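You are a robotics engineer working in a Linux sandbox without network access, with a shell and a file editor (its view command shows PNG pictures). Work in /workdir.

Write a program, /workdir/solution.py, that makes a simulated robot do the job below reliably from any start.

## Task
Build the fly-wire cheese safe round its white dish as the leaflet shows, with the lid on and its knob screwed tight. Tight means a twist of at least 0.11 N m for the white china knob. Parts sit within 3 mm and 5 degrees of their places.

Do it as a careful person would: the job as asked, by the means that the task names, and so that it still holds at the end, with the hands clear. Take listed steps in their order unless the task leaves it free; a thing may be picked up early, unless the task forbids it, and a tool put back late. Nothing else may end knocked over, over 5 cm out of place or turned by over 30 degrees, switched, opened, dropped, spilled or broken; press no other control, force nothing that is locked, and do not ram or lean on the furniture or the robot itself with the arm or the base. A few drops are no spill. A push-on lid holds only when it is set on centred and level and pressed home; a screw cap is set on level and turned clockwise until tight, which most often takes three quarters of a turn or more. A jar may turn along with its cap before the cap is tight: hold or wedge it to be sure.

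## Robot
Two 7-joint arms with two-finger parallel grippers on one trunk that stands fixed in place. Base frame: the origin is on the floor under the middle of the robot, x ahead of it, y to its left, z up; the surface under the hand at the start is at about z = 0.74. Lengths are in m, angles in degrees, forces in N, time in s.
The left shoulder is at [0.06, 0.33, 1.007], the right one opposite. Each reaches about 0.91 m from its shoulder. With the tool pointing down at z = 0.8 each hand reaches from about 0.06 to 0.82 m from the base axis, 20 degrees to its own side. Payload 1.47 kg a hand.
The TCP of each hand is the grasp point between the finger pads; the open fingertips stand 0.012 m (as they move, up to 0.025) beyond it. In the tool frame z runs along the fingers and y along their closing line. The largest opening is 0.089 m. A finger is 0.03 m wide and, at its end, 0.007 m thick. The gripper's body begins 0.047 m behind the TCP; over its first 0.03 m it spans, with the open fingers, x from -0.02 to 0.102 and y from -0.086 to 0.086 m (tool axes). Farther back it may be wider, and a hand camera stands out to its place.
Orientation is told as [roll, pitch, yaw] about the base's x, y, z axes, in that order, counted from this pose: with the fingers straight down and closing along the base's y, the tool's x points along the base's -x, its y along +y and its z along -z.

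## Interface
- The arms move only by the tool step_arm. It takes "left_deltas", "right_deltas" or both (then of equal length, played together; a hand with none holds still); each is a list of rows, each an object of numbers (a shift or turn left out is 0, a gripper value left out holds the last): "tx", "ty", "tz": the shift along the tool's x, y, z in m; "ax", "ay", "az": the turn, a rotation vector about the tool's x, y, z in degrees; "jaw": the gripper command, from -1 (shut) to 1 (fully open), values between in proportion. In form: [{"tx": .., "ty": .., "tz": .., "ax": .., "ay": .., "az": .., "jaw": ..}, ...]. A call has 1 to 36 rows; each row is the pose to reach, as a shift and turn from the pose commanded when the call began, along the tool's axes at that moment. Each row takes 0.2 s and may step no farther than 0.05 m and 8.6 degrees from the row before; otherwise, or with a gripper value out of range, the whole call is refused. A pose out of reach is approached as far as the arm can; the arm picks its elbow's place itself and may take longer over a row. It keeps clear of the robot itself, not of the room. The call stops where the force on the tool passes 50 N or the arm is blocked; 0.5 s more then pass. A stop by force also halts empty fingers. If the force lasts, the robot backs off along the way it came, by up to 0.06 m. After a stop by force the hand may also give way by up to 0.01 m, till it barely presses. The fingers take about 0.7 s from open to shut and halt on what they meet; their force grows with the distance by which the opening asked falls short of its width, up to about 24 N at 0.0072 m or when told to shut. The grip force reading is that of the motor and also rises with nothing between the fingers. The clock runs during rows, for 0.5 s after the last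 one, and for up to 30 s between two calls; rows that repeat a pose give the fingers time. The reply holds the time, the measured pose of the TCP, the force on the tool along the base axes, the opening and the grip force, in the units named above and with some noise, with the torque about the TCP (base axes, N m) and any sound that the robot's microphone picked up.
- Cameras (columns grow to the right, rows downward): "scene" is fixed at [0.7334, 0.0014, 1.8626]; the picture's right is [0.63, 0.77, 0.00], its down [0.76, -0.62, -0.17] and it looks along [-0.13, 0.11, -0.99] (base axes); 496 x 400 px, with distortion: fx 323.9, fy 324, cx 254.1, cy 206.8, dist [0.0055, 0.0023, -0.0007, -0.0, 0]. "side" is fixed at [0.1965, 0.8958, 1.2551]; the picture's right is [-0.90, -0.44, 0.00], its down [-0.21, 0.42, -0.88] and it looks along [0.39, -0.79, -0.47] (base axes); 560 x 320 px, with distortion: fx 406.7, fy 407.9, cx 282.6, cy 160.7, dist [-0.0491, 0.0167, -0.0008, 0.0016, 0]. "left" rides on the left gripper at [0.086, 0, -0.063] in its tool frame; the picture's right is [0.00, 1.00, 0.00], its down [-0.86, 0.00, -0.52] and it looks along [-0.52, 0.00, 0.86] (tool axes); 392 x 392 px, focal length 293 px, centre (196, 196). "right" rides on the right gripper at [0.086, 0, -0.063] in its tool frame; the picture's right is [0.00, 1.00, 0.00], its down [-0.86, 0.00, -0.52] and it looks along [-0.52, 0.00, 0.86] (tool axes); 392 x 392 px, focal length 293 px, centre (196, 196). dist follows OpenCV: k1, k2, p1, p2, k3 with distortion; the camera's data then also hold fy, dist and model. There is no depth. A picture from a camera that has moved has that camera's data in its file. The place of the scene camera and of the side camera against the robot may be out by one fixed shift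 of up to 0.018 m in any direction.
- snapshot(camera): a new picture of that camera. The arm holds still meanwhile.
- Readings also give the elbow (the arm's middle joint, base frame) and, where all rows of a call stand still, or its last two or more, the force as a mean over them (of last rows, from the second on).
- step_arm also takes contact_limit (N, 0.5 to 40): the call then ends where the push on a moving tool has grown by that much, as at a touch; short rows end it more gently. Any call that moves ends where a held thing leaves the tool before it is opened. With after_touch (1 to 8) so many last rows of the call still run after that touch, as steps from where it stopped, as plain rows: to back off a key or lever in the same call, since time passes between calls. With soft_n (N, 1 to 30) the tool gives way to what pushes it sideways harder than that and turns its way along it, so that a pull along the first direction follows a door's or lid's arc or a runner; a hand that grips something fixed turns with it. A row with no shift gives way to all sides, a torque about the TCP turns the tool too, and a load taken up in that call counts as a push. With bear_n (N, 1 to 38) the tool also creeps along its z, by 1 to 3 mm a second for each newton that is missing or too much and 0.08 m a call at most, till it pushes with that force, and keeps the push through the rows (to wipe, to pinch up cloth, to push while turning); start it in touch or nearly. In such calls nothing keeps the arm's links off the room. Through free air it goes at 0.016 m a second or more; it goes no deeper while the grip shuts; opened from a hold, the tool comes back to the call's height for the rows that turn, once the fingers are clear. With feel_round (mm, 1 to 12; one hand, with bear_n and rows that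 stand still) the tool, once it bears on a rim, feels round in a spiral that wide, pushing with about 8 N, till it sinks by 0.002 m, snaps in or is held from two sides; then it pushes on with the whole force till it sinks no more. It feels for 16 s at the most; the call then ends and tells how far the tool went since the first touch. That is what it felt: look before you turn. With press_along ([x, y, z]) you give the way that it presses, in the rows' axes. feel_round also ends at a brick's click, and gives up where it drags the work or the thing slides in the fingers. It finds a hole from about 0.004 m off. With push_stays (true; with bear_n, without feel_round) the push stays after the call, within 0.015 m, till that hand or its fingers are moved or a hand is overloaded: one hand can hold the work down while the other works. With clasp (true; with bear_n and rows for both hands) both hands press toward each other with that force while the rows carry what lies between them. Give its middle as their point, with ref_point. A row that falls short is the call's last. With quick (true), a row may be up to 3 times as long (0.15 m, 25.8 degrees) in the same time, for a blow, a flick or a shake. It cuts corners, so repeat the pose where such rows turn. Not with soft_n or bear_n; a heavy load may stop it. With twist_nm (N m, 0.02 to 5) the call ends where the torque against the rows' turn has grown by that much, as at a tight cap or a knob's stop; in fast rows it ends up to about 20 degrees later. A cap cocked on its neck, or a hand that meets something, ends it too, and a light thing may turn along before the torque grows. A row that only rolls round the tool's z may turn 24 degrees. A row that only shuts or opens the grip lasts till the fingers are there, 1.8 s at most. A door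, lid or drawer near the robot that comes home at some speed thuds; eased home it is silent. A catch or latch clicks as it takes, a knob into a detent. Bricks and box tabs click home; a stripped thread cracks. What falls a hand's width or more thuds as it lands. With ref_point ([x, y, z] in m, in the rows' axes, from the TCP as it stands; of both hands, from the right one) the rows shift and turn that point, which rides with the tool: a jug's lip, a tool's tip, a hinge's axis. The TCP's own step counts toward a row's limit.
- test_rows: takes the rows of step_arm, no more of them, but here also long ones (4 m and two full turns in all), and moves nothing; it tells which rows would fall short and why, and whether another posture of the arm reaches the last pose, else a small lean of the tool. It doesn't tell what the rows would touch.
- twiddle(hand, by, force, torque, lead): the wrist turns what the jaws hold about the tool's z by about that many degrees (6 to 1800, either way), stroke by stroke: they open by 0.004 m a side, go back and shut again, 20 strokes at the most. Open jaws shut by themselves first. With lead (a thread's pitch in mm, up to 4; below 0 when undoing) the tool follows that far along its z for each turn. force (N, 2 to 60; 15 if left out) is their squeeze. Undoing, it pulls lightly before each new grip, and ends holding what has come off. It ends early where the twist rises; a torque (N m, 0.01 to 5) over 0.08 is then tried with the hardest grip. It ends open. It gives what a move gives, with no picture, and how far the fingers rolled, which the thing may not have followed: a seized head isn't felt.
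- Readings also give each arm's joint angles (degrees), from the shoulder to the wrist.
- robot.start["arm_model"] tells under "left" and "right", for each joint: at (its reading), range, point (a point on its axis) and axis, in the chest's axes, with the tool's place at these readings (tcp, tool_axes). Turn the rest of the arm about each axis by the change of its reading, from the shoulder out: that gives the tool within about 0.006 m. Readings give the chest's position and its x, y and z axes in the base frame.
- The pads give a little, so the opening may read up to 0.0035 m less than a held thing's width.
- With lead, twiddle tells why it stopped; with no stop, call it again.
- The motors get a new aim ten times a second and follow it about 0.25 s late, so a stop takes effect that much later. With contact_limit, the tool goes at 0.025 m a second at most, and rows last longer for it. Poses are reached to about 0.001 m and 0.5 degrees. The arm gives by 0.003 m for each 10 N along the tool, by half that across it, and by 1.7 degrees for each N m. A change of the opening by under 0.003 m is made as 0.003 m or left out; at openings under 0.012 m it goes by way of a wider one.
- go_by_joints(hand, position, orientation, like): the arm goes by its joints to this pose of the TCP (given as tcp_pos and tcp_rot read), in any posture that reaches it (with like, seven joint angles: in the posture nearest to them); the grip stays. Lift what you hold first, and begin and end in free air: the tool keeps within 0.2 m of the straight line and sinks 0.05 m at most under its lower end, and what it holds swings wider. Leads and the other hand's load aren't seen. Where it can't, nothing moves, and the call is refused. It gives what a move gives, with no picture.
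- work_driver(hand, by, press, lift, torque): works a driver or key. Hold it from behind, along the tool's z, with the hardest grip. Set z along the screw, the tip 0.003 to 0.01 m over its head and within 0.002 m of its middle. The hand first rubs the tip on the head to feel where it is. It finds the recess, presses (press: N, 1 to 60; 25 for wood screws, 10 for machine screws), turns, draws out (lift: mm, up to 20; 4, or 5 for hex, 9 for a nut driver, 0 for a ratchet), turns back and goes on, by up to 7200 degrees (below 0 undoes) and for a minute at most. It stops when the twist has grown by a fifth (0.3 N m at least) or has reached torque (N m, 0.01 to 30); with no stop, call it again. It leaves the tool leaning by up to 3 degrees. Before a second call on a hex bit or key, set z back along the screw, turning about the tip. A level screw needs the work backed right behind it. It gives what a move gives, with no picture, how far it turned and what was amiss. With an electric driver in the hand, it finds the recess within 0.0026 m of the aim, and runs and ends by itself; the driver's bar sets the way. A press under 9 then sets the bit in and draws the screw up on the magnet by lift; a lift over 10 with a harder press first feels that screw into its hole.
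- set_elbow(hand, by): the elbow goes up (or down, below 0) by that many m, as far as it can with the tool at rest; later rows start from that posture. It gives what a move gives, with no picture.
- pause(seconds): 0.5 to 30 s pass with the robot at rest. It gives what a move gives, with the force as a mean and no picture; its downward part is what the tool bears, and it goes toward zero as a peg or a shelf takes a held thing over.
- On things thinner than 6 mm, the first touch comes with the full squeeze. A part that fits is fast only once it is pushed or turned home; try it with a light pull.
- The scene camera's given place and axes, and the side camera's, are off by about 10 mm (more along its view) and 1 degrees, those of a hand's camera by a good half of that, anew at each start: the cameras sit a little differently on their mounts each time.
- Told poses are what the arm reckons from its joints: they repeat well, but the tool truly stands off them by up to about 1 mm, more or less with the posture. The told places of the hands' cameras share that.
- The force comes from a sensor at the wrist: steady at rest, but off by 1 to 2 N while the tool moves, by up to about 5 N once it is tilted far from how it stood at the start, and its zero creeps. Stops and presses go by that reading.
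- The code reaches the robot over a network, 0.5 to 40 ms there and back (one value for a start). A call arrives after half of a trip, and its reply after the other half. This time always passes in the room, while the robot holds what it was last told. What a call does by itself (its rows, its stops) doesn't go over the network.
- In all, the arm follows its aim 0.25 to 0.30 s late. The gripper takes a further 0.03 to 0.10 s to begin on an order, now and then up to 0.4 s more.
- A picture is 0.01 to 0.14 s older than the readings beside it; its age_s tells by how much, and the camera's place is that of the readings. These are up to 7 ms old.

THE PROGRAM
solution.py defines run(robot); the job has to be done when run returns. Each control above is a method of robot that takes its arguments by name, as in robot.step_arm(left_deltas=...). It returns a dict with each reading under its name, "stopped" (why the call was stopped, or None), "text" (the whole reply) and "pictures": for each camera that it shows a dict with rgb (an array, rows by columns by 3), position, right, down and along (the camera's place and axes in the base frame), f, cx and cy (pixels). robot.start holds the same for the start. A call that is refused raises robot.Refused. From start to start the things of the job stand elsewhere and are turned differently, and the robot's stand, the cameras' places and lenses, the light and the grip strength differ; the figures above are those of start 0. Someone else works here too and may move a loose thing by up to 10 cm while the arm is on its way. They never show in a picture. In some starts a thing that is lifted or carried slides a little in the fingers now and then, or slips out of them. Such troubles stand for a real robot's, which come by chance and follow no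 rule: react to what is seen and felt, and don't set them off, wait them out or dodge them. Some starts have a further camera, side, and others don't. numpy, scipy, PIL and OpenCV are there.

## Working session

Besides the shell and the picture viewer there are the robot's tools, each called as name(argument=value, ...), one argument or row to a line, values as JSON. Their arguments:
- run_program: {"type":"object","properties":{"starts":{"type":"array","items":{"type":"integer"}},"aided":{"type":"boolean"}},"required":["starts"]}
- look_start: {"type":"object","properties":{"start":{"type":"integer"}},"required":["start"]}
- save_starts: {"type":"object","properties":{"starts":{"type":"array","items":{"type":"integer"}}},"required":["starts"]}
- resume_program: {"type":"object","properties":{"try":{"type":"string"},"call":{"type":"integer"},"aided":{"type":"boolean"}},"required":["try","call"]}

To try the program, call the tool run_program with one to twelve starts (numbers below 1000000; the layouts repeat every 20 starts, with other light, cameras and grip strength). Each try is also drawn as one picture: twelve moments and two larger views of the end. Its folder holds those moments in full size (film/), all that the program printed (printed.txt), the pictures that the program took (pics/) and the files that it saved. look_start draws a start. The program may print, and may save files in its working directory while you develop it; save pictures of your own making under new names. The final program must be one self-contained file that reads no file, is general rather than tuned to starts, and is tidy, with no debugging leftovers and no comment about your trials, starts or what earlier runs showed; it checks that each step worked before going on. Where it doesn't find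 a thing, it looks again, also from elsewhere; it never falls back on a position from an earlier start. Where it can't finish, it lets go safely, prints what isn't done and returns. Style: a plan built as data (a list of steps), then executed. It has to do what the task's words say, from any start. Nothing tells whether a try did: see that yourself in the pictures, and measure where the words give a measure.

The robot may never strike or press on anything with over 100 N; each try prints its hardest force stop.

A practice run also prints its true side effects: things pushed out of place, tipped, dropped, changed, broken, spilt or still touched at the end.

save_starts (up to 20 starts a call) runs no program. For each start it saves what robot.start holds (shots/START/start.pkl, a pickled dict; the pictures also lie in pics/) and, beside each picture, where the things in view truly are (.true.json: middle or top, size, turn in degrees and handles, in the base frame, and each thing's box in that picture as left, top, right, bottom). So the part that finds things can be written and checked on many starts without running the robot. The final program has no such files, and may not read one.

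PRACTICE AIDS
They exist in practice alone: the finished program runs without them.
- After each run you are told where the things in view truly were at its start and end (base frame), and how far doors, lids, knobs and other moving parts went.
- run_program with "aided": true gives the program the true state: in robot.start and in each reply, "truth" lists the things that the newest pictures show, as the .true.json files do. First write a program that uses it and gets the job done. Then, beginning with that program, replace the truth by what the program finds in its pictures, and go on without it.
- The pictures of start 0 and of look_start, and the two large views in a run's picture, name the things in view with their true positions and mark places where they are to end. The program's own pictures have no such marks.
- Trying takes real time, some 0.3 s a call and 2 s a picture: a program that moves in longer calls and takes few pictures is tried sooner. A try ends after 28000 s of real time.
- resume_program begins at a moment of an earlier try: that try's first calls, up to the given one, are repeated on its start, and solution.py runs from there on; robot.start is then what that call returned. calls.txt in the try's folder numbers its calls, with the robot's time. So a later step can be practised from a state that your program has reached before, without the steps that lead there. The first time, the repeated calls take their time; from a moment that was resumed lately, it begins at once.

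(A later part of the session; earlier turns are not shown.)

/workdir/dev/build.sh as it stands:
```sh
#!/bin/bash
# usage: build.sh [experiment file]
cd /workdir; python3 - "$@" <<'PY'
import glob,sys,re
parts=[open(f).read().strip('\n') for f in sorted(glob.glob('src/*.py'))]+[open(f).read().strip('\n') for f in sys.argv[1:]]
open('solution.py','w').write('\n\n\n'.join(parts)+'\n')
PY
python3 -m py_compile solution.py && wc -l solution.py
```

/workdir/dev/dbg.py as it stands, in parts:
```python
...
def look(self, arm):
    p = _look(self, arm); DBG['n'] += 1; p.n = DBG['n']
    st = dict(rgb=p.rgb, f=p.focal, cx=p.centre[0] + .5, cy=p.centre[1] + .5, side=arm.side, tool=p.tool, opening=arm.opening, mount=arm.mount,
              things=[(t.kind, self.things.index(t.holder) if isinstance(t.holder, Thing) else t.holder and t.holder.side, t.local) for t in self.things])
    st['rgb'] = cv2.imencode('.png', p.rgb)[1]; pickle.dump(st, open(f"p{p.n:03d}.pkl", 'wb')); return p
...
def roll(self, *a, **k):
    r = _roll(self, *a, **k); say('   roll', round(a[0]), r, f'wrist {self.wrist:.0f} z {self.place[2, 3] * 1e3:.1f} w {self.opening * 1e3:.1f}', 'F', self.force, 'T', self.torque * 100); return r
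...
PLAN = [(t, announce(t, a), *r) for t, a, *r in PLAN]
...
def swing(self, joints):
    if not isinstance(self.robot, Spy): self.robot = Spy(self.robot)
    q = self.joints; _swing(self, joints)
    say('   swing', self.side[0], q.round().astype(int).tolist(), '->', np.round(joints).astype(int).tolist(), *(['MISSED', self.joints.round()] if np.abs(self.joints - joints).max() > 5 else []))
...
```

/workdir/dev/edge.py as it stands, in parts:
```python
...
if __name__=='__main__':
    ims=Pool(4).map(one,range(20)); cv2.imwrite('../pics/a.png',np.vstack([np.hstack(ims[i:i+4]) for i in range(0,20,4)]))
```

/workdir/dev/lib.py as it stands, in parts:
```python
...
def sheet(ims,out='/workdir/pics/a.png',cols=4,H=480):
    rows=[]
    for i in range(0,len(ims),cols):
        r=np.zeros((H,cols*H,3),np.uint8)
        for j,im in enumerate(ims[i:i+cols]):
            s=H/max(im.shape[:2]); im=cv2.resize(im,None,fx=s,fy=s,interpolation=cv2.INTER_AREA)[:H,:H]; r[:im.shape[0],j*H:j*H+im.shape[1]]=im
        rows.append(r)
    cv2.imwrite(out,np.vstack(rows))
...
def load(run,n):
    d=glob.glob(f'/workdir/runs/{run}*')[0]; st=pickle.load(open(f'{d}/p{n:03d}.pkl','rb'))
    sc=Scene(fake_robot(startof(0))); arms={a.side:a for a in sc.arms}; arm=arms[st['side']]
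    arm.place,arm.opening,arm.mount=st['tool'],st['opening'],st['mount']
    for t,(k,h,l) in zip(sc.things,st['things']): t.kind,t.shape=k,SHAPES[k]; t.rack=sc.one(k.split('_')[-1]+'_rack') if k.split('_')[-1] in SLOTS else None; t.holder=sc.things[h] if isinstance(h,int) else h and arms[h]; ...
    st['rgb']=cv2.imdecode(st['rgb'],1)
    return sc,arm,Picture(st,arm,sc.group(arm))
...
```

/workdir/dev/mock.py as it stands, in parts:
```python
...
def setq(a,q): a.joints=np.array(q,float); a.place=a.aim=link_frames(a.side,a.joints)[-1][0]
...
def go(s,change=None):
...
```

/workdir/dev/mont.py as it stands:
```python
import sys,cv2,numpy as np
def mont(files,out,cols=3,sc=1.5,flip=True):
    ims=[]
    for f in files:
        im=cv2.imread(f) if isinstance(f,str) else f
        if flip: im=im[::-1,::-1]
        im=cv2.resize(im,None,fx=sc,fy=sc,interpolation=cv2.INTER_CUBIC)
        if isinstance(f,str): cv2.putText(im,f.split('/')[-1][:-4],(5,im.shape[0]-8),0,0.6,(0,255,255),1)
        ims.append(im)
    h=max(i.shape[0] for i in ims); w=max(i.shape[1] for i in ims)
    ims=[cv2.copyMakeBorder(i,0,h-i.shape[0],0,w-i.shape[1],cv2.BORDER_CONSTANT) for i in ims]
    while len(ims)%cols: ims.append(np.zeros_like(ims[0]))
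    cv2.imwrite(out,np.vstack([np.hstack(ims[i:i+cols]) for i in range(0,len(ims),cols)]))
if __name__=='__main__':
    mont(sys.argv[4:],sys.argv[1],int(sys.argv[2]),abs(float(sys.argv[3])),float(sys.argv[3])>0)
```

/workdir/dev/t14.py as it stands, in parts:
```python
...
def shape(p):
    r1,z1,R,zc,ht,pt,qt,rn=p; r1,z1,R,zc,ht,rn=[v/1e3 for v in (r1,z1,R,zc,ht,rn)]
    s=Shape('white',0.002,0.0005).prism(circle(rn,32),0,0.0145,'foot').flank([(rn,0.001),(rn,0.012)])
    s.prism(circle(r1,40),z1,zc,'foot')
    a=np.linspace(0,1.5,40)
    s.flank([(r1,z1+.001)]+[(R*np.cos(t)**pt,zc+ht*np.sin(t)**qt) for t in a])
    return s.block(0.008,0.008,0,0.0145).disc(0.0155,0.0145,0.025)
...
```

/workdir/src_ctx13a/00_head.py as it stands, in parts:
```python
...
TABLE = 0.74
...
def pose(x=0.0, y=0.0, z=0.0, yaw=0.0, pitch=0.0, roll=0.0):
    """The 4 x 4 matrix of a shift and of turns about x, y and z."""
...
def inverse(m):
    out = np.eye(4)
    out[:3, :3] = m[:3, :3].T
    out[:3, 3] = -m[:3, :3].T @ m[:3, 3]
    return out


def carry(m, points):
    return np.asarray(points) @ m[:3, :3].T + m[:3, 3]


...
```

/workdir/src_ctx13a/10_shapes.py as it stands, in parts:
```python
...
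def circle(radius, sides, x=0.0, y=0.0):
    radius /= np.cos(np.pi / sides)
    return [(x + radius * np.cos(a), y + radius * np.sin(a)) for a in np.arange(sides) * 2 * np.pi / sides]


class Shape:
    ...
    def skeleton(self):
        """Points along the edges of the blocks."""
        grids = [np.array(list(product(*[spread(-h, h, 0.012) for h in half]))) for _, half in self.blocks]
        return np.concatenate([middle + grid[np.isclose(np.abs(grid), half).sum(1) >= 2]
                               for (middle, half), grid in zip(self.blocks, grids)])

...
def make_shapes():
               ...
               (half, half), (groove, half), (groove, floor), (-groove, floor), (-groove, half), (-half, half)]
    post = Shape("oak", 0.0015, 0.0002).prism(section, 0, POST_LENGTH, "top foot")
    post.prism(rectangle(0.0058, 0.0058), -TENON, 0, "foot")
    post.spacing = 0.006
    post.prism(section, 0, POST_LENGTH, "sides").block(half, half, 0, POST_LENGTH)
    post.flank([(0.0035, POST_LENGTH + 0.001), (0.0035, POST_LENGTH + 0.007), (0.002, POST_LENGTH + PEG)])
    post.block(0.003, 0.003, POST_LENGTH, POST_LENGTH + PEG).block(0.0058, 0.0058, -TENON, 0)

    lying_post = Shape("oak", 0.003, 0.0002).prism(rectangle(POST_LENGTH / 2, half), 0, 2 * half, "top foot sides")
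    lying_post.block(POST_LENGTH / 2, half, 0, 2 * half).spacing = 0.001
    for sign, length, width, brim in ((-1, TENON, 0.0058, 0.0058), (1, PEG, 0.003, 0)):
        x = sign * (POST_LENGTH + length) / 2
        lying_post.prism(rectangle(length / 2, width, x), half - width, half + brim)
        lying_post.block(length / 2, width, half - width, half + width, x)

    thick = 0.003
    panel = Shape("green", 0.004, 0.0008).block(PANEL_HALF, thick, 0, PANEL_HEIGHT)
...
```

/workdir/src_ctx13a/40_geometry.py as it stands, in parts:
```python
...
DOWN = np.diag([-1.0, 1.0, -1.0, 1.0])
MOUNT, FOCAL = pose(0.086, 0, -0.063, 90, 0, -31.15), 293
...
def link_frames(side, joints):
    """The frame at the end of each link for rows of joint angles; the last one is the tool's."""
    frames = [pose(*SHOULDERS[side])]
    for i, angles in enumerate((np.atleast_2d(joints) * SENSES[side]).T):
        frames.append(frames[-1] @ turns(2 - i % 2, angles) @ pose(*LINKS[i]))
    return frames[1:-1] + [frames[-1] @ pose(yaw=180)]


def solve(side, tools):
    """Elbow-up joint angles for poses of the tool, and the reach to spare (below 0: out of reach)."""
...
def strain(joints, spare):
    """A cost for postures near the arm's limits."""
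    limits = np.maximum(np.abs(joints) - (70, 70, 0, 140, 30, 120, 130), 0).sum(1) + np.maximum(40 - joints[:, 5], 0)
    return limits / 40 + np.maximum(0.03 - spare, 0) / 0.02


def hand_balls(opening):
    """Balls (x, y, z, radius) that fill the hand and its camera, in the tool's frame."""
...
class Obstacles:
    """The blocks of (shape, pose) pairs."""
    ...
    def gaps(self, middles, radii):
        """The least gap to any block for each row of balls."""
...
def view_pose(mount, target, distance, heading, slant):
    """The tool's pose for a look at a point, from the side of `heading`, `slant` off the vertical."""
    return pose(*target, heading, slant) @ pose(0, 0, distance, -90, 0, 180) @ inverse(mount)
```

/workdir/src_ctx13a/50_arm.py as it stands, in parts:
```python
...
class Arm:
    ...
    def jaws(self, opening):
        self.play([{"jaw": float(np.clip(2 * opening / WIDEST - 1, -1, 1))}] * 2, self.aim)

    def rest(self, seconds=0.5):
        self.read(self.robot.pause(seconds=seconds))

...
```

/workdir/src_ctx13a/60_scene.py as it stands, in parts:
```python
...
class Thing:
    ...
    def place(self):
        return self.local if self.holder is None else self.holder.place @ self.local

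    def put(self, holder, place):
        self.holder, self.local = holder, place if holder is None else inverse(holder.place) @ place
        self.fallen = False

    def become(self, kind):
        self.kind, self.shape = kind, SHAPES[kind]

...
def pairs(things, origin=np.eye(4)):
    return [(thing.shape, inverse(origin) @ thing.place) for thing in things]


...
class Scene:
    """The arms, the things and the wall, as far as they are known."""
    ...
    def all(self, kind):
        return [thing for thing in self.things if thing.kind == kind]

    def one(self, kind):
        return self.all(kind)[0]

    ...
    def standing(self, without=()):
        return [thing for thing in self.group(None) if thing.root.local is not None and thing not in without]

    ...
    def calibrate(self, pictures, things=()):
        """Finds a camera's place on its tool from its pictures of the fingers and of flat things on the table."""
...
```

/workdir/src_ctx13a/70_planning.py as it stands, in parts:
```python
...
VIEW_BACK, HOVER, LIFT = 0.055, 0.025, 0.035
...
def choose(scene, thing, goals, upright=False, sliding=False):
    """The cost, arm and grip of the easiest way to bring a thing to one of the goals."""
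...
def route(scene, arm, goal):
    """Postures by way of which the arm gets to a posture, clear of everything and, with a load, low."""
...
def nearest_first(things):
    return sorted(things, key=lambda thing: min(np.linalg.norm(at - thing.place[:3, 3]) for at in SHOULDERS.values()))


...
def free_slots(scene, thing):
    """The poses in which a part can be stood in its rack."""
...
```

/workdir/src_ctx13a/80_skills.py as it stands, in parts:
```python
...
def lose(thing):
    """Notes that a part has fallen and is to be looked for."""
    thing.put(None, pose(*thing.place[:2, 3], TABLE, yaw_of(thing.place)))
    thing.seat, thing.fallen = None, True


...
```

run_program(
  starts=[144,143,152,4208,5311],
)

```text
start 144: the program ran to its end; ended at 683 s after 450 calls; force stops 0; side effects: none; picture: runs/065_start144/film.png
truly, at the start (base frame, m): oak safe base middle [0.402, -0.175, 0.751], turned -123.0 degrees; grooved corner post middle [0.355, 0.19, 0.811], turned -123.0 degrees; fly-wire panel middle [0.436, 0.045, 0.798], turned -88.0 degrees; grooved corner post middle [0.326, 0.144, 0.811], turned -33.0 degrees; fly-wire panel middle [0.482, 0.046, 0.798], turned -88.0 degrees; grooved corner post middle [0.297, 0.099, 0.811], turned -123.0 degrees; fly-wire panel middle [0.528, 0.048, 0.798], turned -88.0 degrees; grooved corner post middle [0.268, 0.053, 0.811], turned 147.0 degrees; fly-wire panel middle [0.574, 0.049, 0.798], turned -88.0 degrees; white cheese dish middle [0.61, 0.248, 0.754], turned -180.0 degrees; square top frame middle [0.343, -0.432, 0.747], turned -120.0 degrees; green safe lid middle [0.625, -0.457, 0.759], turned -91.0 degrees; white china knob middle [0.568, -0.229, 0.754], turned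 96.0 degrees; cheese safe leaflet middle [0.736, -0.122, 0.873], turned -96.0 degrees; post rack middle [0.312, 0.122, 0.751], turned -123.0 degrees; panel rack middle [0.505, 0.047, 0.75], turned -88.0 degrees
truly, at the end (base frame, m): oak safe base middle [0.402, -0.175, 0.751], turned -123.0 degrees; grooved corner post middle [0.501, -0.154, 0.811], turned 147.0 degrees; fly-wire panel middle [0.462, -0.215, 0.814], turned -123.0 degrees; grooved corner post middle [0.423, -0.275, 0.811], turned 57.0 degrees; fly-wire panel middle [0.362, -0.235, 0.814], turned 147.0 degrees; grooved corner post middle [0.302, -0.196, 0.811], turned -33.0 degrees; fly-wire panel middle [0.441, -0.115, 0.814], turned 147.0 degrees; grooved corner post middle [0.381, -0.076, 0.811], turned -123.0 degrees; fly-wire panel middle [0.342, -0.136, 0.814], turned -123.0 degrees; white cheese dish middle [0.402, -0.176, 0.77], turned 147.0 degrees; square top frame middle [0.402, -0.175, 0.874], turned -34.0 degrees; green safe lid middle [0.402, -0.175, 0.892], turned -34.0 degrees; white china knob middle [0.402, -0.175, 0.916], turned 152.0 degrees; living room light switch middle [0.35, -0.687, 1.15], slid to -0.0 (shut 0.0, open 0.003)
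truly, parts that move: living room light switch slides from 0 (shut) to 3 (open) mm: -0 at the start, -0 to -0 on the way, -0 at the end
set the top frame on the pegs: the frame has slipped out of the fingers
The cheese safe is built and its knob is tight.

start 143: the program ran to its end; ended at 807 s after 502 calls; force stops 0; side effects: none; picture: runs/065_start143/film.png
truly, at the start (base frame, m): oak safe base middle [0.499, -0.056, 0.751], turned -102.0 degrees; grooved corner post middle [0.448, 0.254, 0.811], turned -87.0 degrees; fly-wire panel middle [0.649, 0.222, 0.798], turned -114.0 degrees; grooved corner post middle [0.451, 0.2, 0.811], turned 3.0 degrees; fly-wire panel middle [0.691, 0.204, 0.798], turned -114.0 degrees; grooved corner post middle [0.454, 0.146, 0.811], turned -87.0 degrees; fly-wire panel middle [0.733, 0.185, 0.798], turned -114.0 degrees; grooved corner post middle [0.457, 0.092, 0.811], turned -177.0 degrees; fly-wire panel middle [0.775, 0.166, 0.798], turned -114.0 degrees; white cheese dish middle [0.502, 0.393, 0.754], turned -31.0 degrees; square top frame middle [0.52, -0.262, 0.747], turned -90.0 degrees; green safe lid middle [0.723, -0.242, 0.759], turned 163.0 degrees; white china knob middle [0.553, -0.441, 0.754], turned -10.0 degrees; post rack middle [0.452, 0.173, 0.751], turned -87.0 degrees; panel rack middle [0.712, 0.194, 0.75], turned -114.0 degrees
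truly, at the end (base frame, m): oak safe base middle [0.519, -0.055, 0.751], turned -87.0 degrees; grooved corner post middle [0.595, -0.123, 0.811], turned 93.0 degrees; fly-wire panel middle [0.591, -0.051, 0.814], turned 93.0 degrees; grooved corner post middle [0.587, 0.021, 0.811], turned -177.0 degrees; fly-wire panel middle [0.523, -0.126, 0.814], turned -177.0 degrees; grooved corner post middle [0.451, -0.13, 0.811], turned 3.0 degrees; fly-wire panel middle [0.516, 0.018, 0.814], turned 3.0 degrees; grooved corner post middle [0.444, 0.014, 0.811], turned -87.0 degrees; fly-wire panel middle [0.447, -0.058, 0.814], turned -87.0 degrees; white cheese dish middle [0.518, -0.056, 0.77], turned -88.0 degrees; square top frame middle [0.519, -0.054, 0.874], turned -88.0 degrees; green safe lid middle [0.519, -0.054, 0.892], turned -178.0 degrees; white china knob middle [0.519, -0.054, 0.916], turned -8.0 degrees; living room light switch middle [0.55, -0.587, 1.15], slid to -0.0 (shut 0.0, open 0.003)
truly, parts that move: living room light switch slides from 0 (shut) to 3 (open) mm: -0 at the start, -0 to -0 on the way, -0 at the end
set the top frame on the pegs: the frame has slipped out of the fingers
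set the top frame on the pegs: the frame has slipped out of the fingers
The cheese safe is built and its knob is tight.

start 152: the program ran to its end; ended at 715 s after 458 calls; force stops 0; side effects: none; picture: runs/065_start152/film.png
truly, at the start (base frame, m): oak safe base middle [0.685, -0.132, 0.751], turned 85.0 degrees; grooved corner post middle [0.44, 0.211, 0.811], turned -70.0 degrees; fly-wire panel middle [0.627, 0.115, 0.798], turned -71.0 degrees; grooved corner post middle [0.458, 0.161, 0.811], turned 20.0 degrees; fly-wire panel middle [0.671, 0.129, 0.798], turned -71.0 degrees; grooved corner post middle [0.477, 0.11, 0.811], turned -70.0 degrees; fly-wire panel middle [0.714, 0.144, 0.798], turned -71.0 degrees; grooved corner post middle [0.495, 0.059, 0.811], turned -160.0 degrees; fly-wire panel middle [0.758, 0.159, 0.798], turned -71.0 degrees; white cheese dish middle [0.675, 0.324, 0.754], turned 175.0 degrees; square top frame middle [0.476, -0.182, 0.747], turned 177.0 degrees; green safe lid middle [0.743, -0.439, 0.759], turned 165.0 degrees; white china knob middle [0.608, -0.406, 0.754], turned 61.0 degrees; post rack middle [0.467, 0.135, 0.751], turned -70.0 degrees; panel rack middle [0.692, 0.137, 0.75], turned -71.0 degrees; living room light switch middle [0.55, -0.637, 1.15], slid to -0.0 (shut 0.0, open 0.003)
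truly, at the end (base frame, m): oak safe base middle [0.525, -0.114, 0.751], turned 85.0 degrees; grooved corner post middle [0.591, -0.192, 0.811], turned 85.0 degrees; fly-wire panel middle [0.597, -0.121, 0.814], turned -95.0 degrees; grooved corner post middle [0.603, -0.049, 0.811], turned 175.0 degrees; fly-wire panel middle [0.518, -0.186, 0.814], turned -5.0 degrees; grooved corner post middle [0.447, -0.179, 0.811], turned -5.0 degrees; fly-wire panel middle [0.532, -0.042, 0.814], turned 175.0 degrees; grooved corner post middle [0.46, -0.036, 0.811], turned -95.0 degrees; fly-wire panel middle [0.453, -0.107, 0.814], turned -95.0 degrees; white cheese dish middle [0.526, -0.113, 0.77], turned 169.0 degrees; square top frame middle [0.525, -0.114, 0.874], turned -6.0 degrees; green safe lid middle [0.525, -0.114, 0.892], turned 84.0 degrees; white china knob middle [0.525, -0.114, 0.916], turned -32.0 degrees; living room light switch middle [0.55, -0.637, 1.15], slid to -0.0 (shut 0.0, open 0.003)
truly, parts that move: living room light switch slides from 0 (shut) to 3 (open) mm: -0 at the start, -0 to -0 on the way, -0 at the end
The cheese safe is built and its knob is tight.

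start 4208: the program ran to its end; ended at 725 s after 463 calls; force stops 0; side effects: none; picture: runs/065_start4208/film.png
truly, at the start (base frame, m): oak safe base middle [0.496, -0.124, 0.751], turned 12.0 degrees; grooved corner post middle [0.517, 0.172, 0.811], turned -118.0 degrees; fly-wire panel middle [0.644, 0.097, 0.798], turned -57.0 degrees; grooved corner post middle [0.491, 0.125, 0.811], turned -28.0 degrees; fly-wire panel middle [0.683, 0.122, 0.798], turned -57.0 degrees; grooved corner post middle [0.466, 0.077, 0.811], turned -118.0 degrees; fly-wire panel middle [0.722, 0.147, 0.798], turned -57.0 degrees; grooved corner post middle [0.441, 0.029, 0.811], turned 152.0 degrees; fly-wire panel middle [0.76, 0.171, 0.798], turned -57.0 degrees; white cheese dish middle [0.595, 0.329, 0.754], turned 173.0 degrees; square top frame middle [0.568, -0.421, 0.747], turned -95.0 degrees; green safe lid middle [0.712, -0.222, 0.759], turned -14.0 degrees; white china knob middle [0.851, -0.31, 0.754], turned -85.0 degrees; post rack middle [0.479, 0.101, 0.751], turned -118.0 degrees; panel rack middle [0.702, 0.134, 0.75], turned -57.0 degrees
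truly, at the end (base frame, m): oak safe base middle [0.515, -0.122, 0.751], turned -3.0 degrees; grooved corner post middle [0.44, -0.19, 0.811], turned -3.0 degrees; fly-wire panel middle [0.587, -0.125, 0.814], turned -93.0 degrees; grooved corner post middle [0.584, -0.197, 0.811], turned 87.0 degrees; fly-wire panel middle [0.511, -0.194, 0.814], turned -3.0 degrees; grooved corner post middle [0.591, -0.053, 0.811], turned 177.0 degrees; fly-wire panel middle [0.519, -0.05, 0.814], turned 177.0 degrees; grooved corner post middle [0.447, -0.046, 0.811], turned -93.0 degrees; fly-wire panel middle [0.444, -0.117, 0.814], turned 87.0 degrees; white cheese dish middle [0.515, -0.123, 0.77], turned 108.0 degrees; square top frame middle [0.515, -0.122, 0.874], turned 87.0 degrees; green safe lid middle [0.515, -0.122, 0.892], turned -94.0 degrees; white china knob middle [0.515, -0.122, 0.916], turned -176.0 degrees
The cheese safe is built and its knob is tight.

start 5311: the program ran to its end; ended at 768 s after 514 calls; force stops 0; side effects: none; picture: runs/065_start5311/film.png
truly, at the start (base frame, m): oak safe base middle [0.63, -0.006, 0.751], turned -90.0 degrees; grooved corner post middle [0.533, 0.346, 0.811], turned -87.0 degrees; fly-wire panel middle [0.682, 0.222, 0.798], turned -107.0 degrees; grooved corner post middle [0.535, 0.292, 0.811], turned 3.0 degrees; fly-wire panel middle [0.726, 0.209, 0.798], turned -107.0 degrees; grooved corner post middle [0.538, 0.238, 0.811], turned -87.0 degrees; fly-wire panel middle [0.771, 0.195, 0.798], turned -107.0 degrees; grooved corner post middle [0.541, 0.184, 0.811], turned -177.0 degrees; fly-wire panel middle [0.815, 0.182, 0.798], turned -107.0 degrees; white cheese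 dish middle [0.756, 0.438, 0.754], turned 40.0 degrees; square top frame middle [0.539, -0.223, 0.747], turned -88.0 degrees; green safe lid middle [0.772, -0.236, 0.759], turned 15.0 degrees; white china knob middle [0.5, -0.078, 0.754], turned 117.0 degrees; post rack middle [0.537, 0.265, 0.751], turned -87.0 degrees
truly, at the end (base frame, m): oak safe base middle [0.63, -0.006, 0.751], turned -90.0 degrees; grooved corner post middle [0.703, -0.078, 0.812], turned 90.0 degrees; fly-wire panel middle [0.703, -0.005, 0.814], turned 90.0 degrees; grooved corner post middle [0.702, 0.066, 0.811], turned -179.0 degrees; fly-wire panel middle [0.631, -0.078, 0.814], turned -179.0 degrees; grooved corner post middle [0.559, -0.078, 0.811], turned 0.0 degrees; fly-wire panel middle [0.63, 0.066, 0.814], turned 0.0 degrees; grooved corner post middle [0.558, 0.066, 0.812], turned -89.0 degrees; fly-wire panel middle [0.559, -0.007, 0.814], turned 90.0 degrees; white cheese dish middle [0.631, -0.005, 0.77], turned 9.0 degrees; square top frame middle [0.631, -0.006, 0.874], turned -90.0 degrees; green safe lid middle [0.631, -0.007, 0.893], turned -90.0 degrees; white china knob middle [0.5, -0.078, 0.754], turned 117.0 degrees; living room light switch middle [0.6, -0.537, 1.15], slid to -0.0 (shut 0.0, open 0.003)
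truly, parts that move: living room light switch slides from 0 (shut) to 3 (open) mm: -0 at the start, -0 to -0 on the way, -0 at the end
slide panel 4 into the grooves: no grip was found for the panel
set the knob on its stud: the knob was not gripped
set the knob on its stud: the knob was not gripped
set the knob on its stud: the knob was not gripped
set the knob on its stud: the knob was not gripped
set the knob on its stud: the knob was not gripped
Not done: set the knob on its stud; screw the knob tight; take the hands clear
```

```bash
cd /workdir; L=runs/065_start5311/log.txt; grep -n "==\|RAISED" $L | cut -c1-150 | tail -32; echo; n=$(grep -n "== set the knob" $L | head -1 | cut -d: -f1); sed -n "$n,$((n+16))p" $L | cut -c1-220; grep -h "REFUSED\|MISSED" runs/065_*/log.txt | cut -c1-330
```

```text
27:34 == bring the panels within reach
38:64 == set the base within reach
39:64 == put the dish into the recess
84:104 == stand post 1 in the base
130:138 == stand post 2 in the base
179:184 == stand post 3 in the base
225:219 == stand post 4 in the base
273:254 == see that the panels are still within reach
274:254 == slide panel 1 into the grooves
327:306 == slide panel 2 into the grooves
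378:346 == slide panel 3 into the grooves
422:384 == slide panel 4 into the grooves
423:384   take RAISED Trouble('no grip was found for the panel')
446:415 == slide panel 4 into the grooves
499:470 == set the top frame on the pegs
544:504 == put the lid on
591:556 == set the knob on its stud
597:570   take RAISED Trouble('the knob was not gripped')
615:603 == set the knob on its stud
621:619   take RAISED Trouble('the knob was not gripped')
639:650 == set the knob on its stud
645:666   take RAISED Trouble('the knob was not gripped')
663:697 == set the knob on its stud
669:713   take RAISED Trouble('the knob was not gripped')
687:746 == set the knob on its stud
695:764   take RAISED Trouble('the knob was not gripped')

556 == set the knob on its stud
561    swing r [35, 28, 3, 82, -22, 64, -103] -> [-10, -42, 0, 125, 0, 60, 0]
564    swing l [-29, -42, -1, 125, -1, 60, 0] -> [43, 33, 0, 46, 0, 101, -107]
565    swing l [42, 33, 2, 46, -1, 101, -107] -> [43, 34, 0, 94, 0, 52, -107]
566    p72 knob 0.98/57 [-0.3 -0.2 -0. ]
569    stop l stopped in row 6 (left hand): the force on the tool changed by as much [500.1 -79.3 798.8] F [-0.4  0.7  0.5]
570   take RAISED Trouble('the knob was not gripped')
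573    swing l [43, 31, 0, 93, 0, 56, -107] -> [43, 33, 0, 46, 0, 101, -107]
576    swing l [42, 33, 3, 46, -2, 101, -106] -> [8, -28, 0, 122, -6, 50, 11]
580    swing l [8, -28, 0, 122, -6, 50, 10] -> [13, 8, 0, 78, 30, 87, -77]
585    swing l [13, 8, 0, 78, 30, 87, -76] -> [27, 20, 0, 57, -30, 114, 107] MISSED [ 30.  20.  -5.  58. -29. 114. 106.]
590    swing l [30, 20, -5, 58, -29, 114, 106] -> [-30, -42, 0, 125, 0, 60, 0]
592    swing r [-10, -42, 0, 125, 0, 60, 0] -> [8, -28, 0, 122, -6, 50, 11]
596    swing r [8, -28, 0, 122, -6, 50, 10] -> [13, 8, 0, 78, 30, 87, -77]
602    swing r [12, 8, 1, 78, 30, 87, -76] -> [27, 20, 0, 57, -30, 114, 107]
603    p76 base 0.90/1070 [0.4 0.  0.2]
603    p76 base 0.90/1070 [0.4 0.  0.2]
18    swing l [13, 8, 0, 78, 30, 87, -76] -> [27, 20, 0, 57, -30, 114, 107] MISSED [ 30.  20.  -5.  58. -29. 113. 106.]
405    swing r [-20, 0, -2, 149, 0, 32, -82] -> [-22, -19, 0, 135, 0, 63, -82] MISSED [-20. -12.  -2. 141.  -0.  49. -81.]
450    swing r [30, 20, -4, 58, -29, 114, 106] -> [-22, 1, 0, 143, 0, 36, 98] MISSED [-10.   1. -13. 143.   0.  36.  98.]
32    swing r [12, 8, 1, 78, 30, 87, -76] -> [27, 20, 0, 57, -30, 114, 107] MISSED [ 30.  20.  -5.  57. -29. 114. 106.]
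186    swing r [15, 17, -1, 104, 1, 59, 109] -> [51, 28, 0, 43, 0, 109, -59] MISSED [ 48.  27.   6.  44.  -3. 108. -58.]
243    swing l [23, 5, 5, 123, 0, 52, -42] -> [28, -1, 0, 102, 0, 80, -42] MISSED [ 23.  -1.   5. 102.   0.  80. -42.]
350    REFUSED it found no way there; nothing moved [0.502, -0.184, 1.045] [51.0, 44.0, -0.0, 42.0, -6.0, 88.0, -134.0]
487    swing r [2, 8, -1, 110, 0, 61, 94] -> [28, 2, 0, 117, 0, 61, -57] MISSED [ 21.   2.   7. 116.  -0.  62. -57.]
18    swing l [13, 8, 0, 78, 30, 87, -77] -> [27, 20, 0, 57, -30, 114, 107] MISSED [ 30.  20.  -5.  58. -29. 114. 106.]
150    swing l [50, 45, 1, 65, -18, 57, -124] -> [32, 5, 0, 76, 0, 99, -86] MISSED [ 37.   5.  -6.  76.   0.  99. -86.]
158    swing l [35, 5, -4, 120, 0, 55, -86] -> [32, 5, 0, 120, 0, 55, 94] MISSED [ 39.   5.  -8. 120.   1.  55.  94.]
241    swing l [40, 6, -2, 118, 0, 56, 100] -> [38, 6, 0, 118, 0, 56, -79] MISSED [ 30.   6.   9. 119.  -1.  55. -79.]
252    swing l [29, 7, 9, 120, -2, 52, -78] -> [38, 6, 0, 118, 0, 56, -80] MISSED [ 29.   6.   9. 118.  -1.  56. -79.]
334    REFUSED it found no way there; nothing moved [0.49, -0.192, 1.07] [55.0, 37.0, -0.0, 51.0, -12.0, 82.0, -128.0]
377    swing l [52, 34, 4, 81, -17, 57, -120] -> [12, 29, 0, 44, 6, 102, 136] MISSED [ 14.  29.  -6.  43.   9. 102. 134.]
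477    swing r [-10, 24, 0, 89, 0, 67, 86] -> [29, 2, 0, 117, 0, 61, -58] MISSED [ 23.   2.   6. 117.   0.  61. -58.]
571    swing r [-1, 26, -1, 86, 0, 68, 118] -> [25, 6, 0, 110, 0, 64, -62] MISSED [ 18.   6.   7. 110.  -1.  64. -61.]
152    swing l [3, 4, 1, 120, 0, 55, 98] -> [5, 4, 0, 121, 0, 55, -82] MISSED [ -2.   4.   7. 121.  -1.  55. -82.]
164    swing l [-2, 6, 7, 122, -1, 52, -82] -> [5, 0, 0, 109, 0, 72, -82] MISSED [ -2.  -0.   7. 109.   0.  72. -82.]
274    REFUSED it found no way there; nothing moved [0.67, 0.041, 1.018] [19.0, 36.0, -0.0, 62.0, 21.0, 75.0, 105.0]
286    swing l [12, 16, 3, 93, -23, 65, -104] -> [19, 36, 0, 62, 21, 75, 105] MISSED [ 27.  37. -14.  62.  30.  77. 101.]
437    REFUSED it found no way there; nothing moved [0.558, 0.009, 1.045] [30.0, 20.0, -0.0, 79.0, 7.0, 77.0, 119.0]
526    REFUSED it found no way there; nothing moved [0.626, -0.039, 0.995] [33.0, 25.0, 0.0, 83.0, -20.0, 64.0, -109.0]
585    swing l [13, 8, 0, 78, 30, 87, -76] -> [27, 20, 0, 57, -30, 114, 107] MISSED [ 30.  20.  -5.  58. -29. 114. 106.]
728    swing l [13, 8, 0, 78, 30, 87, -77] -> [27, 20, 0, 57, -30, 114, 107] MISSED [ 30.  20.  -5.  58. -29. 114. 106.]
```

```bash
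cd /workdir/dev; cat > t1.py <<'E'
from lib import *
sc,arm,pic=load('065_start5311',72)
print(arm.place, arm.opening)
tool=arm.place.copy(); tool[:3,3]=[.5001,-.0793,.7988]
B=hand_balls(0.05)
for t in sc.standing([sc.one('knob')]):
    ob=Obstacles(pairs([t])); g=np.array([ob.gaps(carry(tool,b[None,:3])[None],b[3:])[0] for b in B])
    if g.min()<0.02:
        pts=carry(inverse(tool)@t.place,t.shape.skeleton()); r=np.hypot(*pts.T[:2]); 
        print(t.kind,g.min().round(4),B[g.argmin()], 'nearest pts in tool',pts[np.argsort(r)[:3]].round(3).tolist())
cv2.imwrite('../pics/a.png',np.hstack([cv2.resize(pic.rgb[:,:,::-1],(480,480)),cv2.imread(glob.glob('../runs/065_start5311/film/1*')[0])[:400,80:560].repeat(1,0).tolist() and cv2.resize(cv2.imread(sorted(glob.glob('../runs/065_start5311/film/*'))[-2])[:,72:568],(595,480))]))
E
python3 t1.py; grep -n "stop l" ../runs/065_start5311/log.txt | tail -5 | cut -c1-200; ls ../runs/065_start5311/film
```

```text
[[-0.866  -0.5    -0.0015  0.4992]
 [-0.5     0.866  -0.0009 -0.0786]
 [ 0.0017  0.     -1.      0.8241]
 [ 0.      0.      0.      1.    ]] 0.0504
frame 0.0061 [ 0.    0.   -0.09  0.04] nearest pts in tool [[-0.039, -0.023, -0.082], [-0.039, -0.023, -0.068], [-0.038, -0.026, -0.082]]
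lid 0.0166 [ 0.    0.   -0.09  0.04] nearest pts in tool [[-0.048, -0.03, -0.09], [-0.048, -0.03, -0.082], [-0.054, -0.02, -0.09]]
post 0.0131 [ 0.    0.   -0.09  0.04] nearest pts in tool [[-0.043, -0.023, -0.068], [-0.043, -0.023, 0.037], [-0.038, -0.032, -0.068]]
596:569    stop l stopped in row 6 (left hand): the force on the tool changed by as much [500.1 -79.3 798.8] F [-0.4  0.7  0.5]
620:618    stop l stopped in row 6 (left hand): the force on the tool changed by as much [500.  -79.9 798.8] F [-0.6  0.9  2. ]
644:665    stop l stopped in row 6 (left hand): the force on the tool changed by as much [499.4 -79.3 798.7] F [0.4 0.2 0.6]
668:712    stop l stopped in row 6 (left hand): the force on the tool changed by as much [500.3 -79.2 799. ] F [0.  0.6 0.6]
694:762    stop l stopped in row 6 (left hand): the force on the tool changed by as much [499.2 -79.6 798.9] F [-0.1  0.2  1.1]
00_0s.png
01_46s.png
02_71s.png
03_108s.png
04_152s.png
05_189s.png
06_262s.png
07_325s.png
08_448s.png
09_616s.png
10_683s.png
11_768s.png
```

View /workdir/pics/a.png

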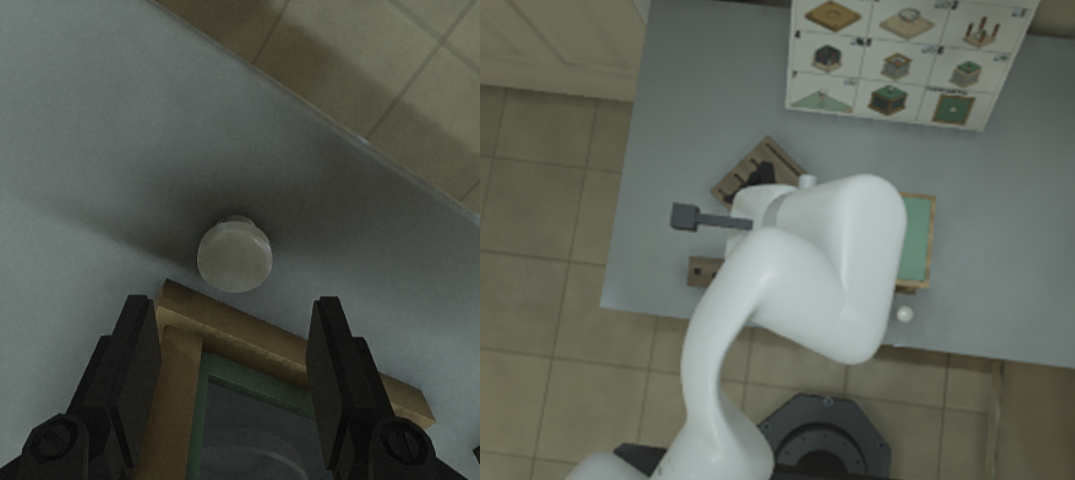

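```bash
cd /workdir; cat > dev/expR.py <<'E'
def run(robot):
    sc = Scene(robot); L, R = sc.arms
    R.jaws(0.05)
    R.swing(solve('right', pose(0.45, -0.1, 1.0) @ DOWN)[0][0])
    best = None
    for heading in (90, 100, 110, 120):
        for slant in (90, 85, 80, 75, 70):
            for flip in (0, 90, -90, 180):
                v = view_pose(MOUNT, (0.45, -0.1, 1.1), 0.3, heading, slant) @ MOUNT @ pose(yaw=flip) @ inverse(MOUNT)
                q, sp = solve('left', v)
                c = strain(q, sp)[0] + (90 - slant) / 3 + (heading - 90) / 30 if sp[0] > 0 else 99
                if best is None or c < best[0]: best = c, q[0], heading, slant, flip
    print(best); L.swing(best[1]); sc.look(L)
    sc.calibrate([sc.look(L)])
    R.roll(-130 - R.wrist, 20)
    for k in range(7):
        p = sc.look(L); R.rest(); pickle.dump(dict(rgb=p.rgb, cam=p.camera, f=p.focal, c=p.centre, tool=R.place, q=R.joints), open(f'h{k}.pkl', 'wb'))
        R.roll(45, 20)
E
dev/build.sh dev/dbg.py dev/expR.py
```

```text
1944 solution.py
```

resume_program(
  try="061_start130",
  call=1,
)

```text
start 130: the program ran to its end; ended at 36 s after 36 calls; force stops 0; side effects: none; picture: runs/066_start130/film.png
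truly, at the start (base frame, m): oak safe base middle [0.552, -0.064, 0.751], turned 100.0 degrees; grooved corner post middle [0.528, 0.281, 0.811], turned -89.0 degrees; fly-wire panel middle [0.63, 0.166, 0.798], turned -89.0 degrees; grooved corner post middle [0.528, 0.227, 0.811], turned 1.0 degrees; fly-wire panel middle [0.676, 0.167, 0.798], turned -89.0 degrees; grooved corner post middle [0.529, 0.173, 0.811], turned -89.0 degrees; fly-wire panel middle [0.722, 0.167, 0.798], turned -89.0 degrees; grooved corner post middle [0.53, 0.119, 0.811], turned -179.0 degrees; fly-wire panel middle [0.768, 0.168, 0.798], turned -89.0 degrees; white cheese dish middle [0.661, 0.331, 0.754], turned -28.0 degrees; square top frame middle [0.484, -0.331, 0.747], turned 94.0 degrees; green safe lid middle [0.671, -0.267, 0.759], turned -89.0 degrees; white china knob middle [0.809, -0.346, 0.754], turned -139.0 degrees; post rack middle [0.529, 0.2, 0.751], turned -89.0 degrees; panel rack middle [0.699, 0.167, 0.75], turned -89.0 degrees
truly, at the end (base frame, m): oak safe base middle [0.552, -0.064, 0.751], turned 100.0 degrees; grooved corner post middle [0.528, 0.281, 0.811], turned -89.0 degrees; fly-wire panel middle [0.63, 0.166, 0.798], turned -89.0 degrees; grooved corner post middle [0.528, 0.227, 0.811], turned 1.0 degrees; fly-wire panel middle [0.676, 0.167, 0.798], turned -89.0 degrees; grooved corner post middle [0.529, 0.173, 0.811], turned -89.0 degrees; fly-wire panel middle [0.722, 0.167, 0.798], turned -89.0 degrees; grooved corner post middle [0.53, 0.119, 0.811], turned -179.0 degrees; fly-wire panel middle [0.768, 0.168, 0.798], turned -89.0 degrees; white cheese dish middle [0.661, 0.331, 0.754], turned -28.0 degrees; square top frame middle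 [0.484, -0.331, 0.747], turned 94.0 degrees; green safe lid middle [0.671, -0.267, 0.759], turned -89.0 degrees; white china knob middle [0.809, -0.346, 0.754], turned -139.0 degrees; post rack middle [0.529, 0.2, 0.751], turned -89.0 degrees; panel rack middle [0.699, 0.167, 0.75], turned -89.0 degrees
(np.float64(0.768315267716577), array([  4.5, -16.7,   0. , 122.8,  60.7,  78. ,  78.3]), 90, 90, 0)
```

```bash
cd /workdir/dev; cat > t2.py <<'E'
from lib import *
ims=[]
for k in (0,1,2,3,4,5):
    d=pickle.load(open(f'../runs/066_start130/h{k}.pkl','rb')); S=2
    im=cv2.resize((255*(d['rgb'][:,:,::-1]/255.)**0.6).astype(np.uint8),None,fx=S,fy=S,interpolation=cv2.INTER_CUBIC)
    mask=np.zeros(im.shape[:2],np.uint8)
    for b in hand_balls(0.05):
        p=carry(inverse(d['cam'])@d['tool'],b[:3]); px=(p[:2]/p[2]*d['f']+d['c']+.5)*S
        cv2.circle(mask,tuple(int(v) for v in px),int(b[3]/p[2]*d['f']*S),255,-1)
    cs,_=cv2.findContours(mask,cv2.RETR_EXTERNAL,cv2.CHAIN_APPROX_NONE); cv2.drawContours(im,cs,-1,(0,0,255),1)
    v=carry(inverse(d['tool']),d['cam'][:3,3]); print(k,v, np.degrees(np.arctan2(v[1],v[0])).round())
    ims.append(im[130:650,130:650])
sheet(ims,cols=3,H=480)
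E
python3 t2.py
```

```text
0 [ 0.0978  0.2816 -0.0999] 71.0
1 [ 0.2682  0.1298 -0.1001] 26.0
2 [ 0.2816 -0.0981 -0.1002] -19.0
3 [ 0.1302 -0.2686 -0.0997] -64.0
4 [-0.0963 -0.282  -0.0992] -109.0
5 [-0.2677 -0.1304 -0.0992] -154.0
```

View /workdir/pics/a.png

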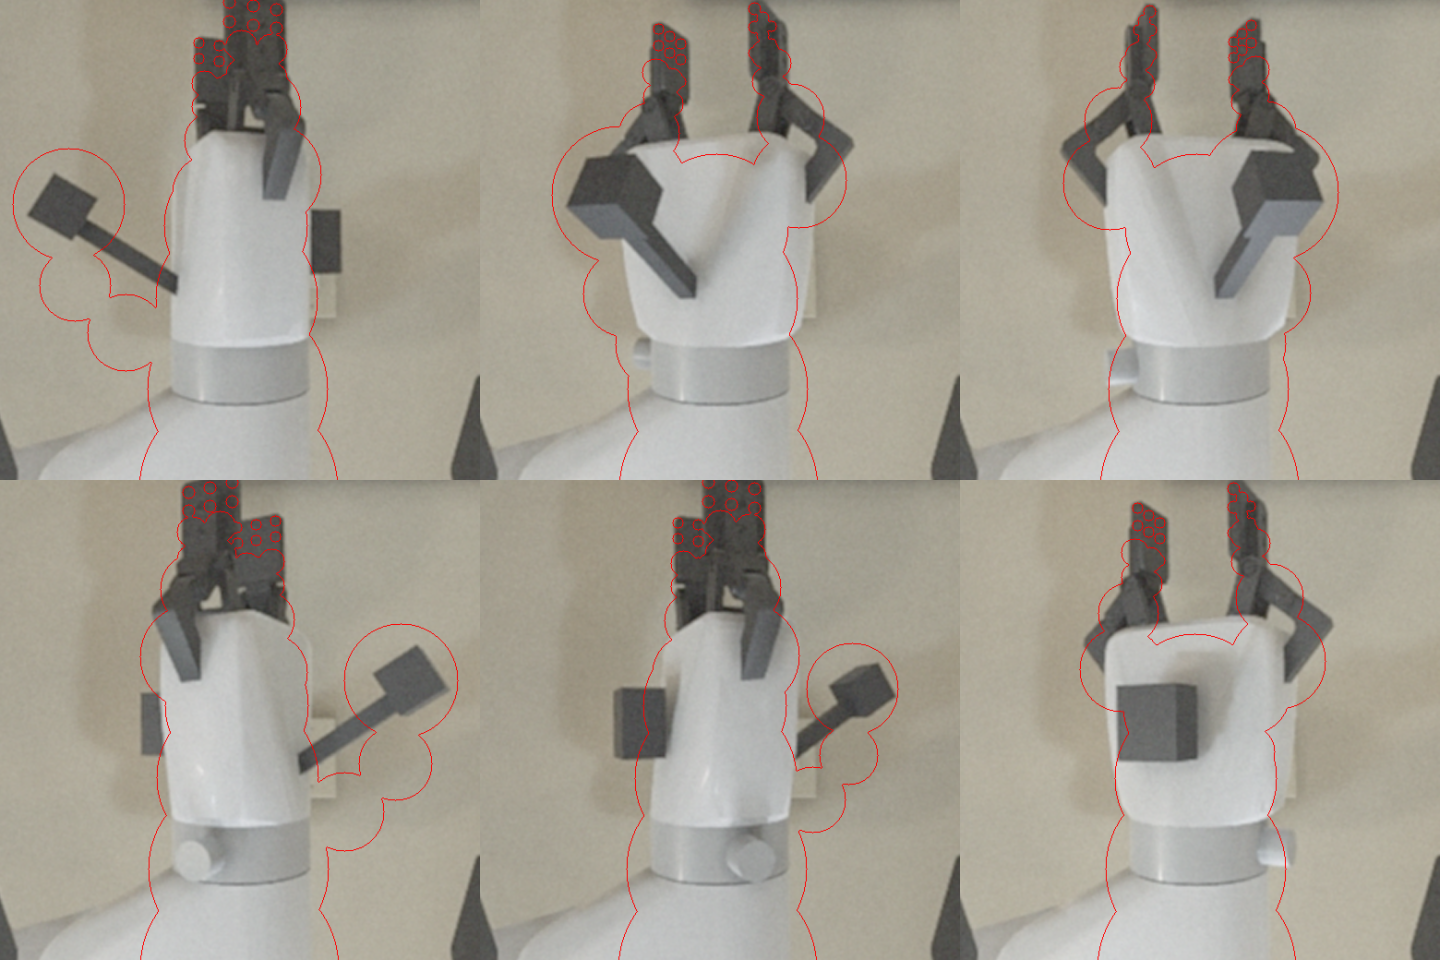

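```bash
cd /workdir; sed -n '20,52p' runs/063_start143/calls.txt | awk '{printf "%s %s %s | ", $1,$2,substr($4,1,4)} NR%11==0 {print ""}'; ls runs/063_start143/pics | grep png | head -18 | paste -s; cat > solution.py <<'E'
def run(robot):
    print('\n'.join(l for l in robot.start['text'].split('\n') if not l.startswith(('right','chest'))))
E
```

```text
20 32.0 go_b | 21 33.1 paus | 22 33.1 snap | 23 45.3 step | 24 48.1 go_b | 25 50.9 go_b | 26 51.9 paus | 27 52.0 snap | 28 53.2 step | 29 55.9 step | 30 57.1 step | 
31 59.2 step | 32 60.4 step | 33 62.1 step | 34 63.1 paus | 35 63.2 snap | 36 71.9 step | 37 75.6 go_b | 38 77.0 go_b | 39 78.0 paus | 40 78.1 snap | 41 79.0 step | 
42 81.7 step | 43 83.0 step | 44 84.6 step | 45 85.7 step | 46 87.1 step | 47 89.1 go_b | 48 90.2 paus | 49 90.2 snap | 50 92.7 go_b | 51 93.7 paus | 52 93.7 snap | 
000_left.png	000_right.png	000_scene.png	000_side.png	006_left.png	009_left.png	013_left.png	019_right.png	022_right.png	026_right.png	033_left.png	043_left.png	050_left.png	061_left.png	064_left.png	068_left.png	074_right.png	077_right.png
```

resume_program(
  try="063_start143",
  call=43,
)

```text
start 143: the program ran to its end; ended at 83 s after 0 calls; force stops 1, the hardest at 50 N; side effects: cs base is still touched; picture: runs/067_start143/film.png
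truly, at the start (base frame, m): oak safe base middle [0.499, -0.056, 0.751], turned -102.0 degrees; grooved corner post middle [0.448, 0.254, 0.811], turned -87.0 degrees; fly-wire panel middle [0.649, 0.222, 0.798], turned -114.0 degrees; grooved corner post middle [0.451, 0.2, 0.811], turned 3.0 degrees; fly-wire panel middle [0.691, 0.204, 0.798], turned -114.0 degrees; grooved corner post middle [0.454, 0.146, 0.811], turned -87.0 degrees; fly-wire panel middle [0.733, 0.185, 0.798], turned -114.0 degrees; grooved corner post middle [0.457, 0.092, 0.811], turned -177.0 degrees; fly-wire panel middle [0.775, 0.166, 0.798], turned -114.0 degrees; white cheese dish middle [0.502, 0.393, 0.754], turned -31.0 degrees; square top frame middle [0.52, -0.262, 0.747], turned -90.0 degrees; green safe lid middle [0.723, -0.242, 0.759], turned 163.0 degrees; white china knob middle [0.553, -0.441, 0.754], turned -10.0 degrees; post rack middle [0.452, 0.173, 0.751], turned -87.0 degrees; panel rack middle [0.712, 0.194, 0.75], turned -114.0 degrees
truly, at the end (base frame, m): oak safe base middle [0.576, -0.071, 0.751], turned -101.0 degrees; grooved corner post middle [0.448, 0.254, 0.811], turned -87.0 degrees; fly-wire panel middle [0.622, 0.239, 0.798], turned -122.0 degrees; grooved corner post middle [0.451, 0.2, 0.811], turned 3.0 degrees; fly-wire panel middle [0.662, 0.215, 0.798], turned -122.0 degrees; grooved corner post middle [0.454, 0.146, 0.811], turned -87.0 degrees; fly-wire panel middle [0.701, 0.191, 0.798], turned -122.0 degrees; grooved corner post middle [0.457, 0.092, 0.811], turned -177.0 degrees; fly-wire panel middle [0.741, 0.167, 0.798], turned -122.0 degrees; white cheese dish middle [0.502, 0.393, 0.754], turned -31.0 degrees; square top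 frame middle [0.52, -0.262, 0.747], turned -90.0 degrees; green safe lid middle [0.723, -0.242, 0.759], turned 163.0 degrees; white china knob middle [0.553, -0.441, 0.754], turned -10.0 degrees; living room light switch middle [0.55, -0.587, 1.15], slid to -0.0 (shut 0.0, open 0.003); post rack middle [0.452, 0.173, 0.751], turned -87.0 degrees; panel rack middle [0.681, 0.203, 0.75], turned -122.0 degrees
truly, parts that move: living room light switch slides from 0 (shut) to 3 (open) mm: -0 at the start, -0 to -0 on the way, -0 at the end
time: 83.0
left_tcp_pos: [0.4893, -0.1129, 0.7871]
left_tcp_rot: [-0.1, 0.0, 168.5]
left_contact_force: [-1.1, 0.9, 1.6]
left_mean force: [-1.7, 1.71, 9.73]
left_wrist_torque: [-0.01, -0.07, 0.0]
left_opening: 0.0
left_finger_force: 21.8
left_joint angles: [46.2, 40.4, -0.3, 89.9, 0.1, 49.8, 34.4]
left_elbow: [0.2188, 0.164, 1.196]
left joints allow a turn about the tool's z of: [240.0, -170.0]
stops so far: 1, the hardest at 50 N
stopped in row 1 (left hand): the force on the tool passed its limit at 50 N (the readings are from after the stop); the commanded pose is now the measured one
```

```bash
cd /workdir/dev; cat > t3.py <<'E'
import mock
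from mock import *
import lib
lib.find_grooves=lambda *a:None
plan=list(lib.PLAN)
def drop(sc):
    t=nearest_first([p for p in sc.all('post') if p.seat is None])[0]
    t=min([p for p in sc.all('post') if p.seat is None],key=lambda p:abs(p.place[0,3]-0.297))
    lose(t); t.become('lying_post'); t.put(None,pose(0.338,-0.01,TABLE,YAW)); print(sc.table)
    for a in sc.arms: setq(a,a.parking)
    c,arm,grip=choose(sc,t,t.rack.place@free_slots(sc,t),True); print(c,arm.side)
    if np.isfinite(c):
        q=solve(arm.side,t.place@grip@pose(z=-VIEW_BACK))[0][0]; r=route(sc,arm,q); print(r.round(1).tolist(), link_frames(arm.side,r)[-1][:,:3,3])
        print('flange etc',[f[-1,:3,3].round(3).tolist() for f in link_frames(arm.side,r)])
for YAW in (-44,136):
    mock.PLAN[:]=plan[:6]+[('drop',drop)]; go(4)
tool=pose(0.2596,-0.0475,0.7696,-150.4,52.3,-16.9)@DOWN; B=hand_balls(0.03); P=carry(tool,B[:,:3]); i=(P[:,2]-B[:,3]).argmin(); print(B[i],P[i])
E
python3 t3.py
```

```text
(array([ 0.186, -0.636]), array([0.878, 0.388]))
inf left
4 park-30 diL1.6 poR0.2 poR0.0 gap 9 n14 12s
(array([ 0.186, -0.636]), array([0.878, 0.388]))
inf left
4 park-30 diL1.6 poR0.2 poR0.0 gap 9 n14 12s
[-0.0125  0.0185  0.0214  0.0035] [ 0.2764 -0.0511  0.7439]
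```

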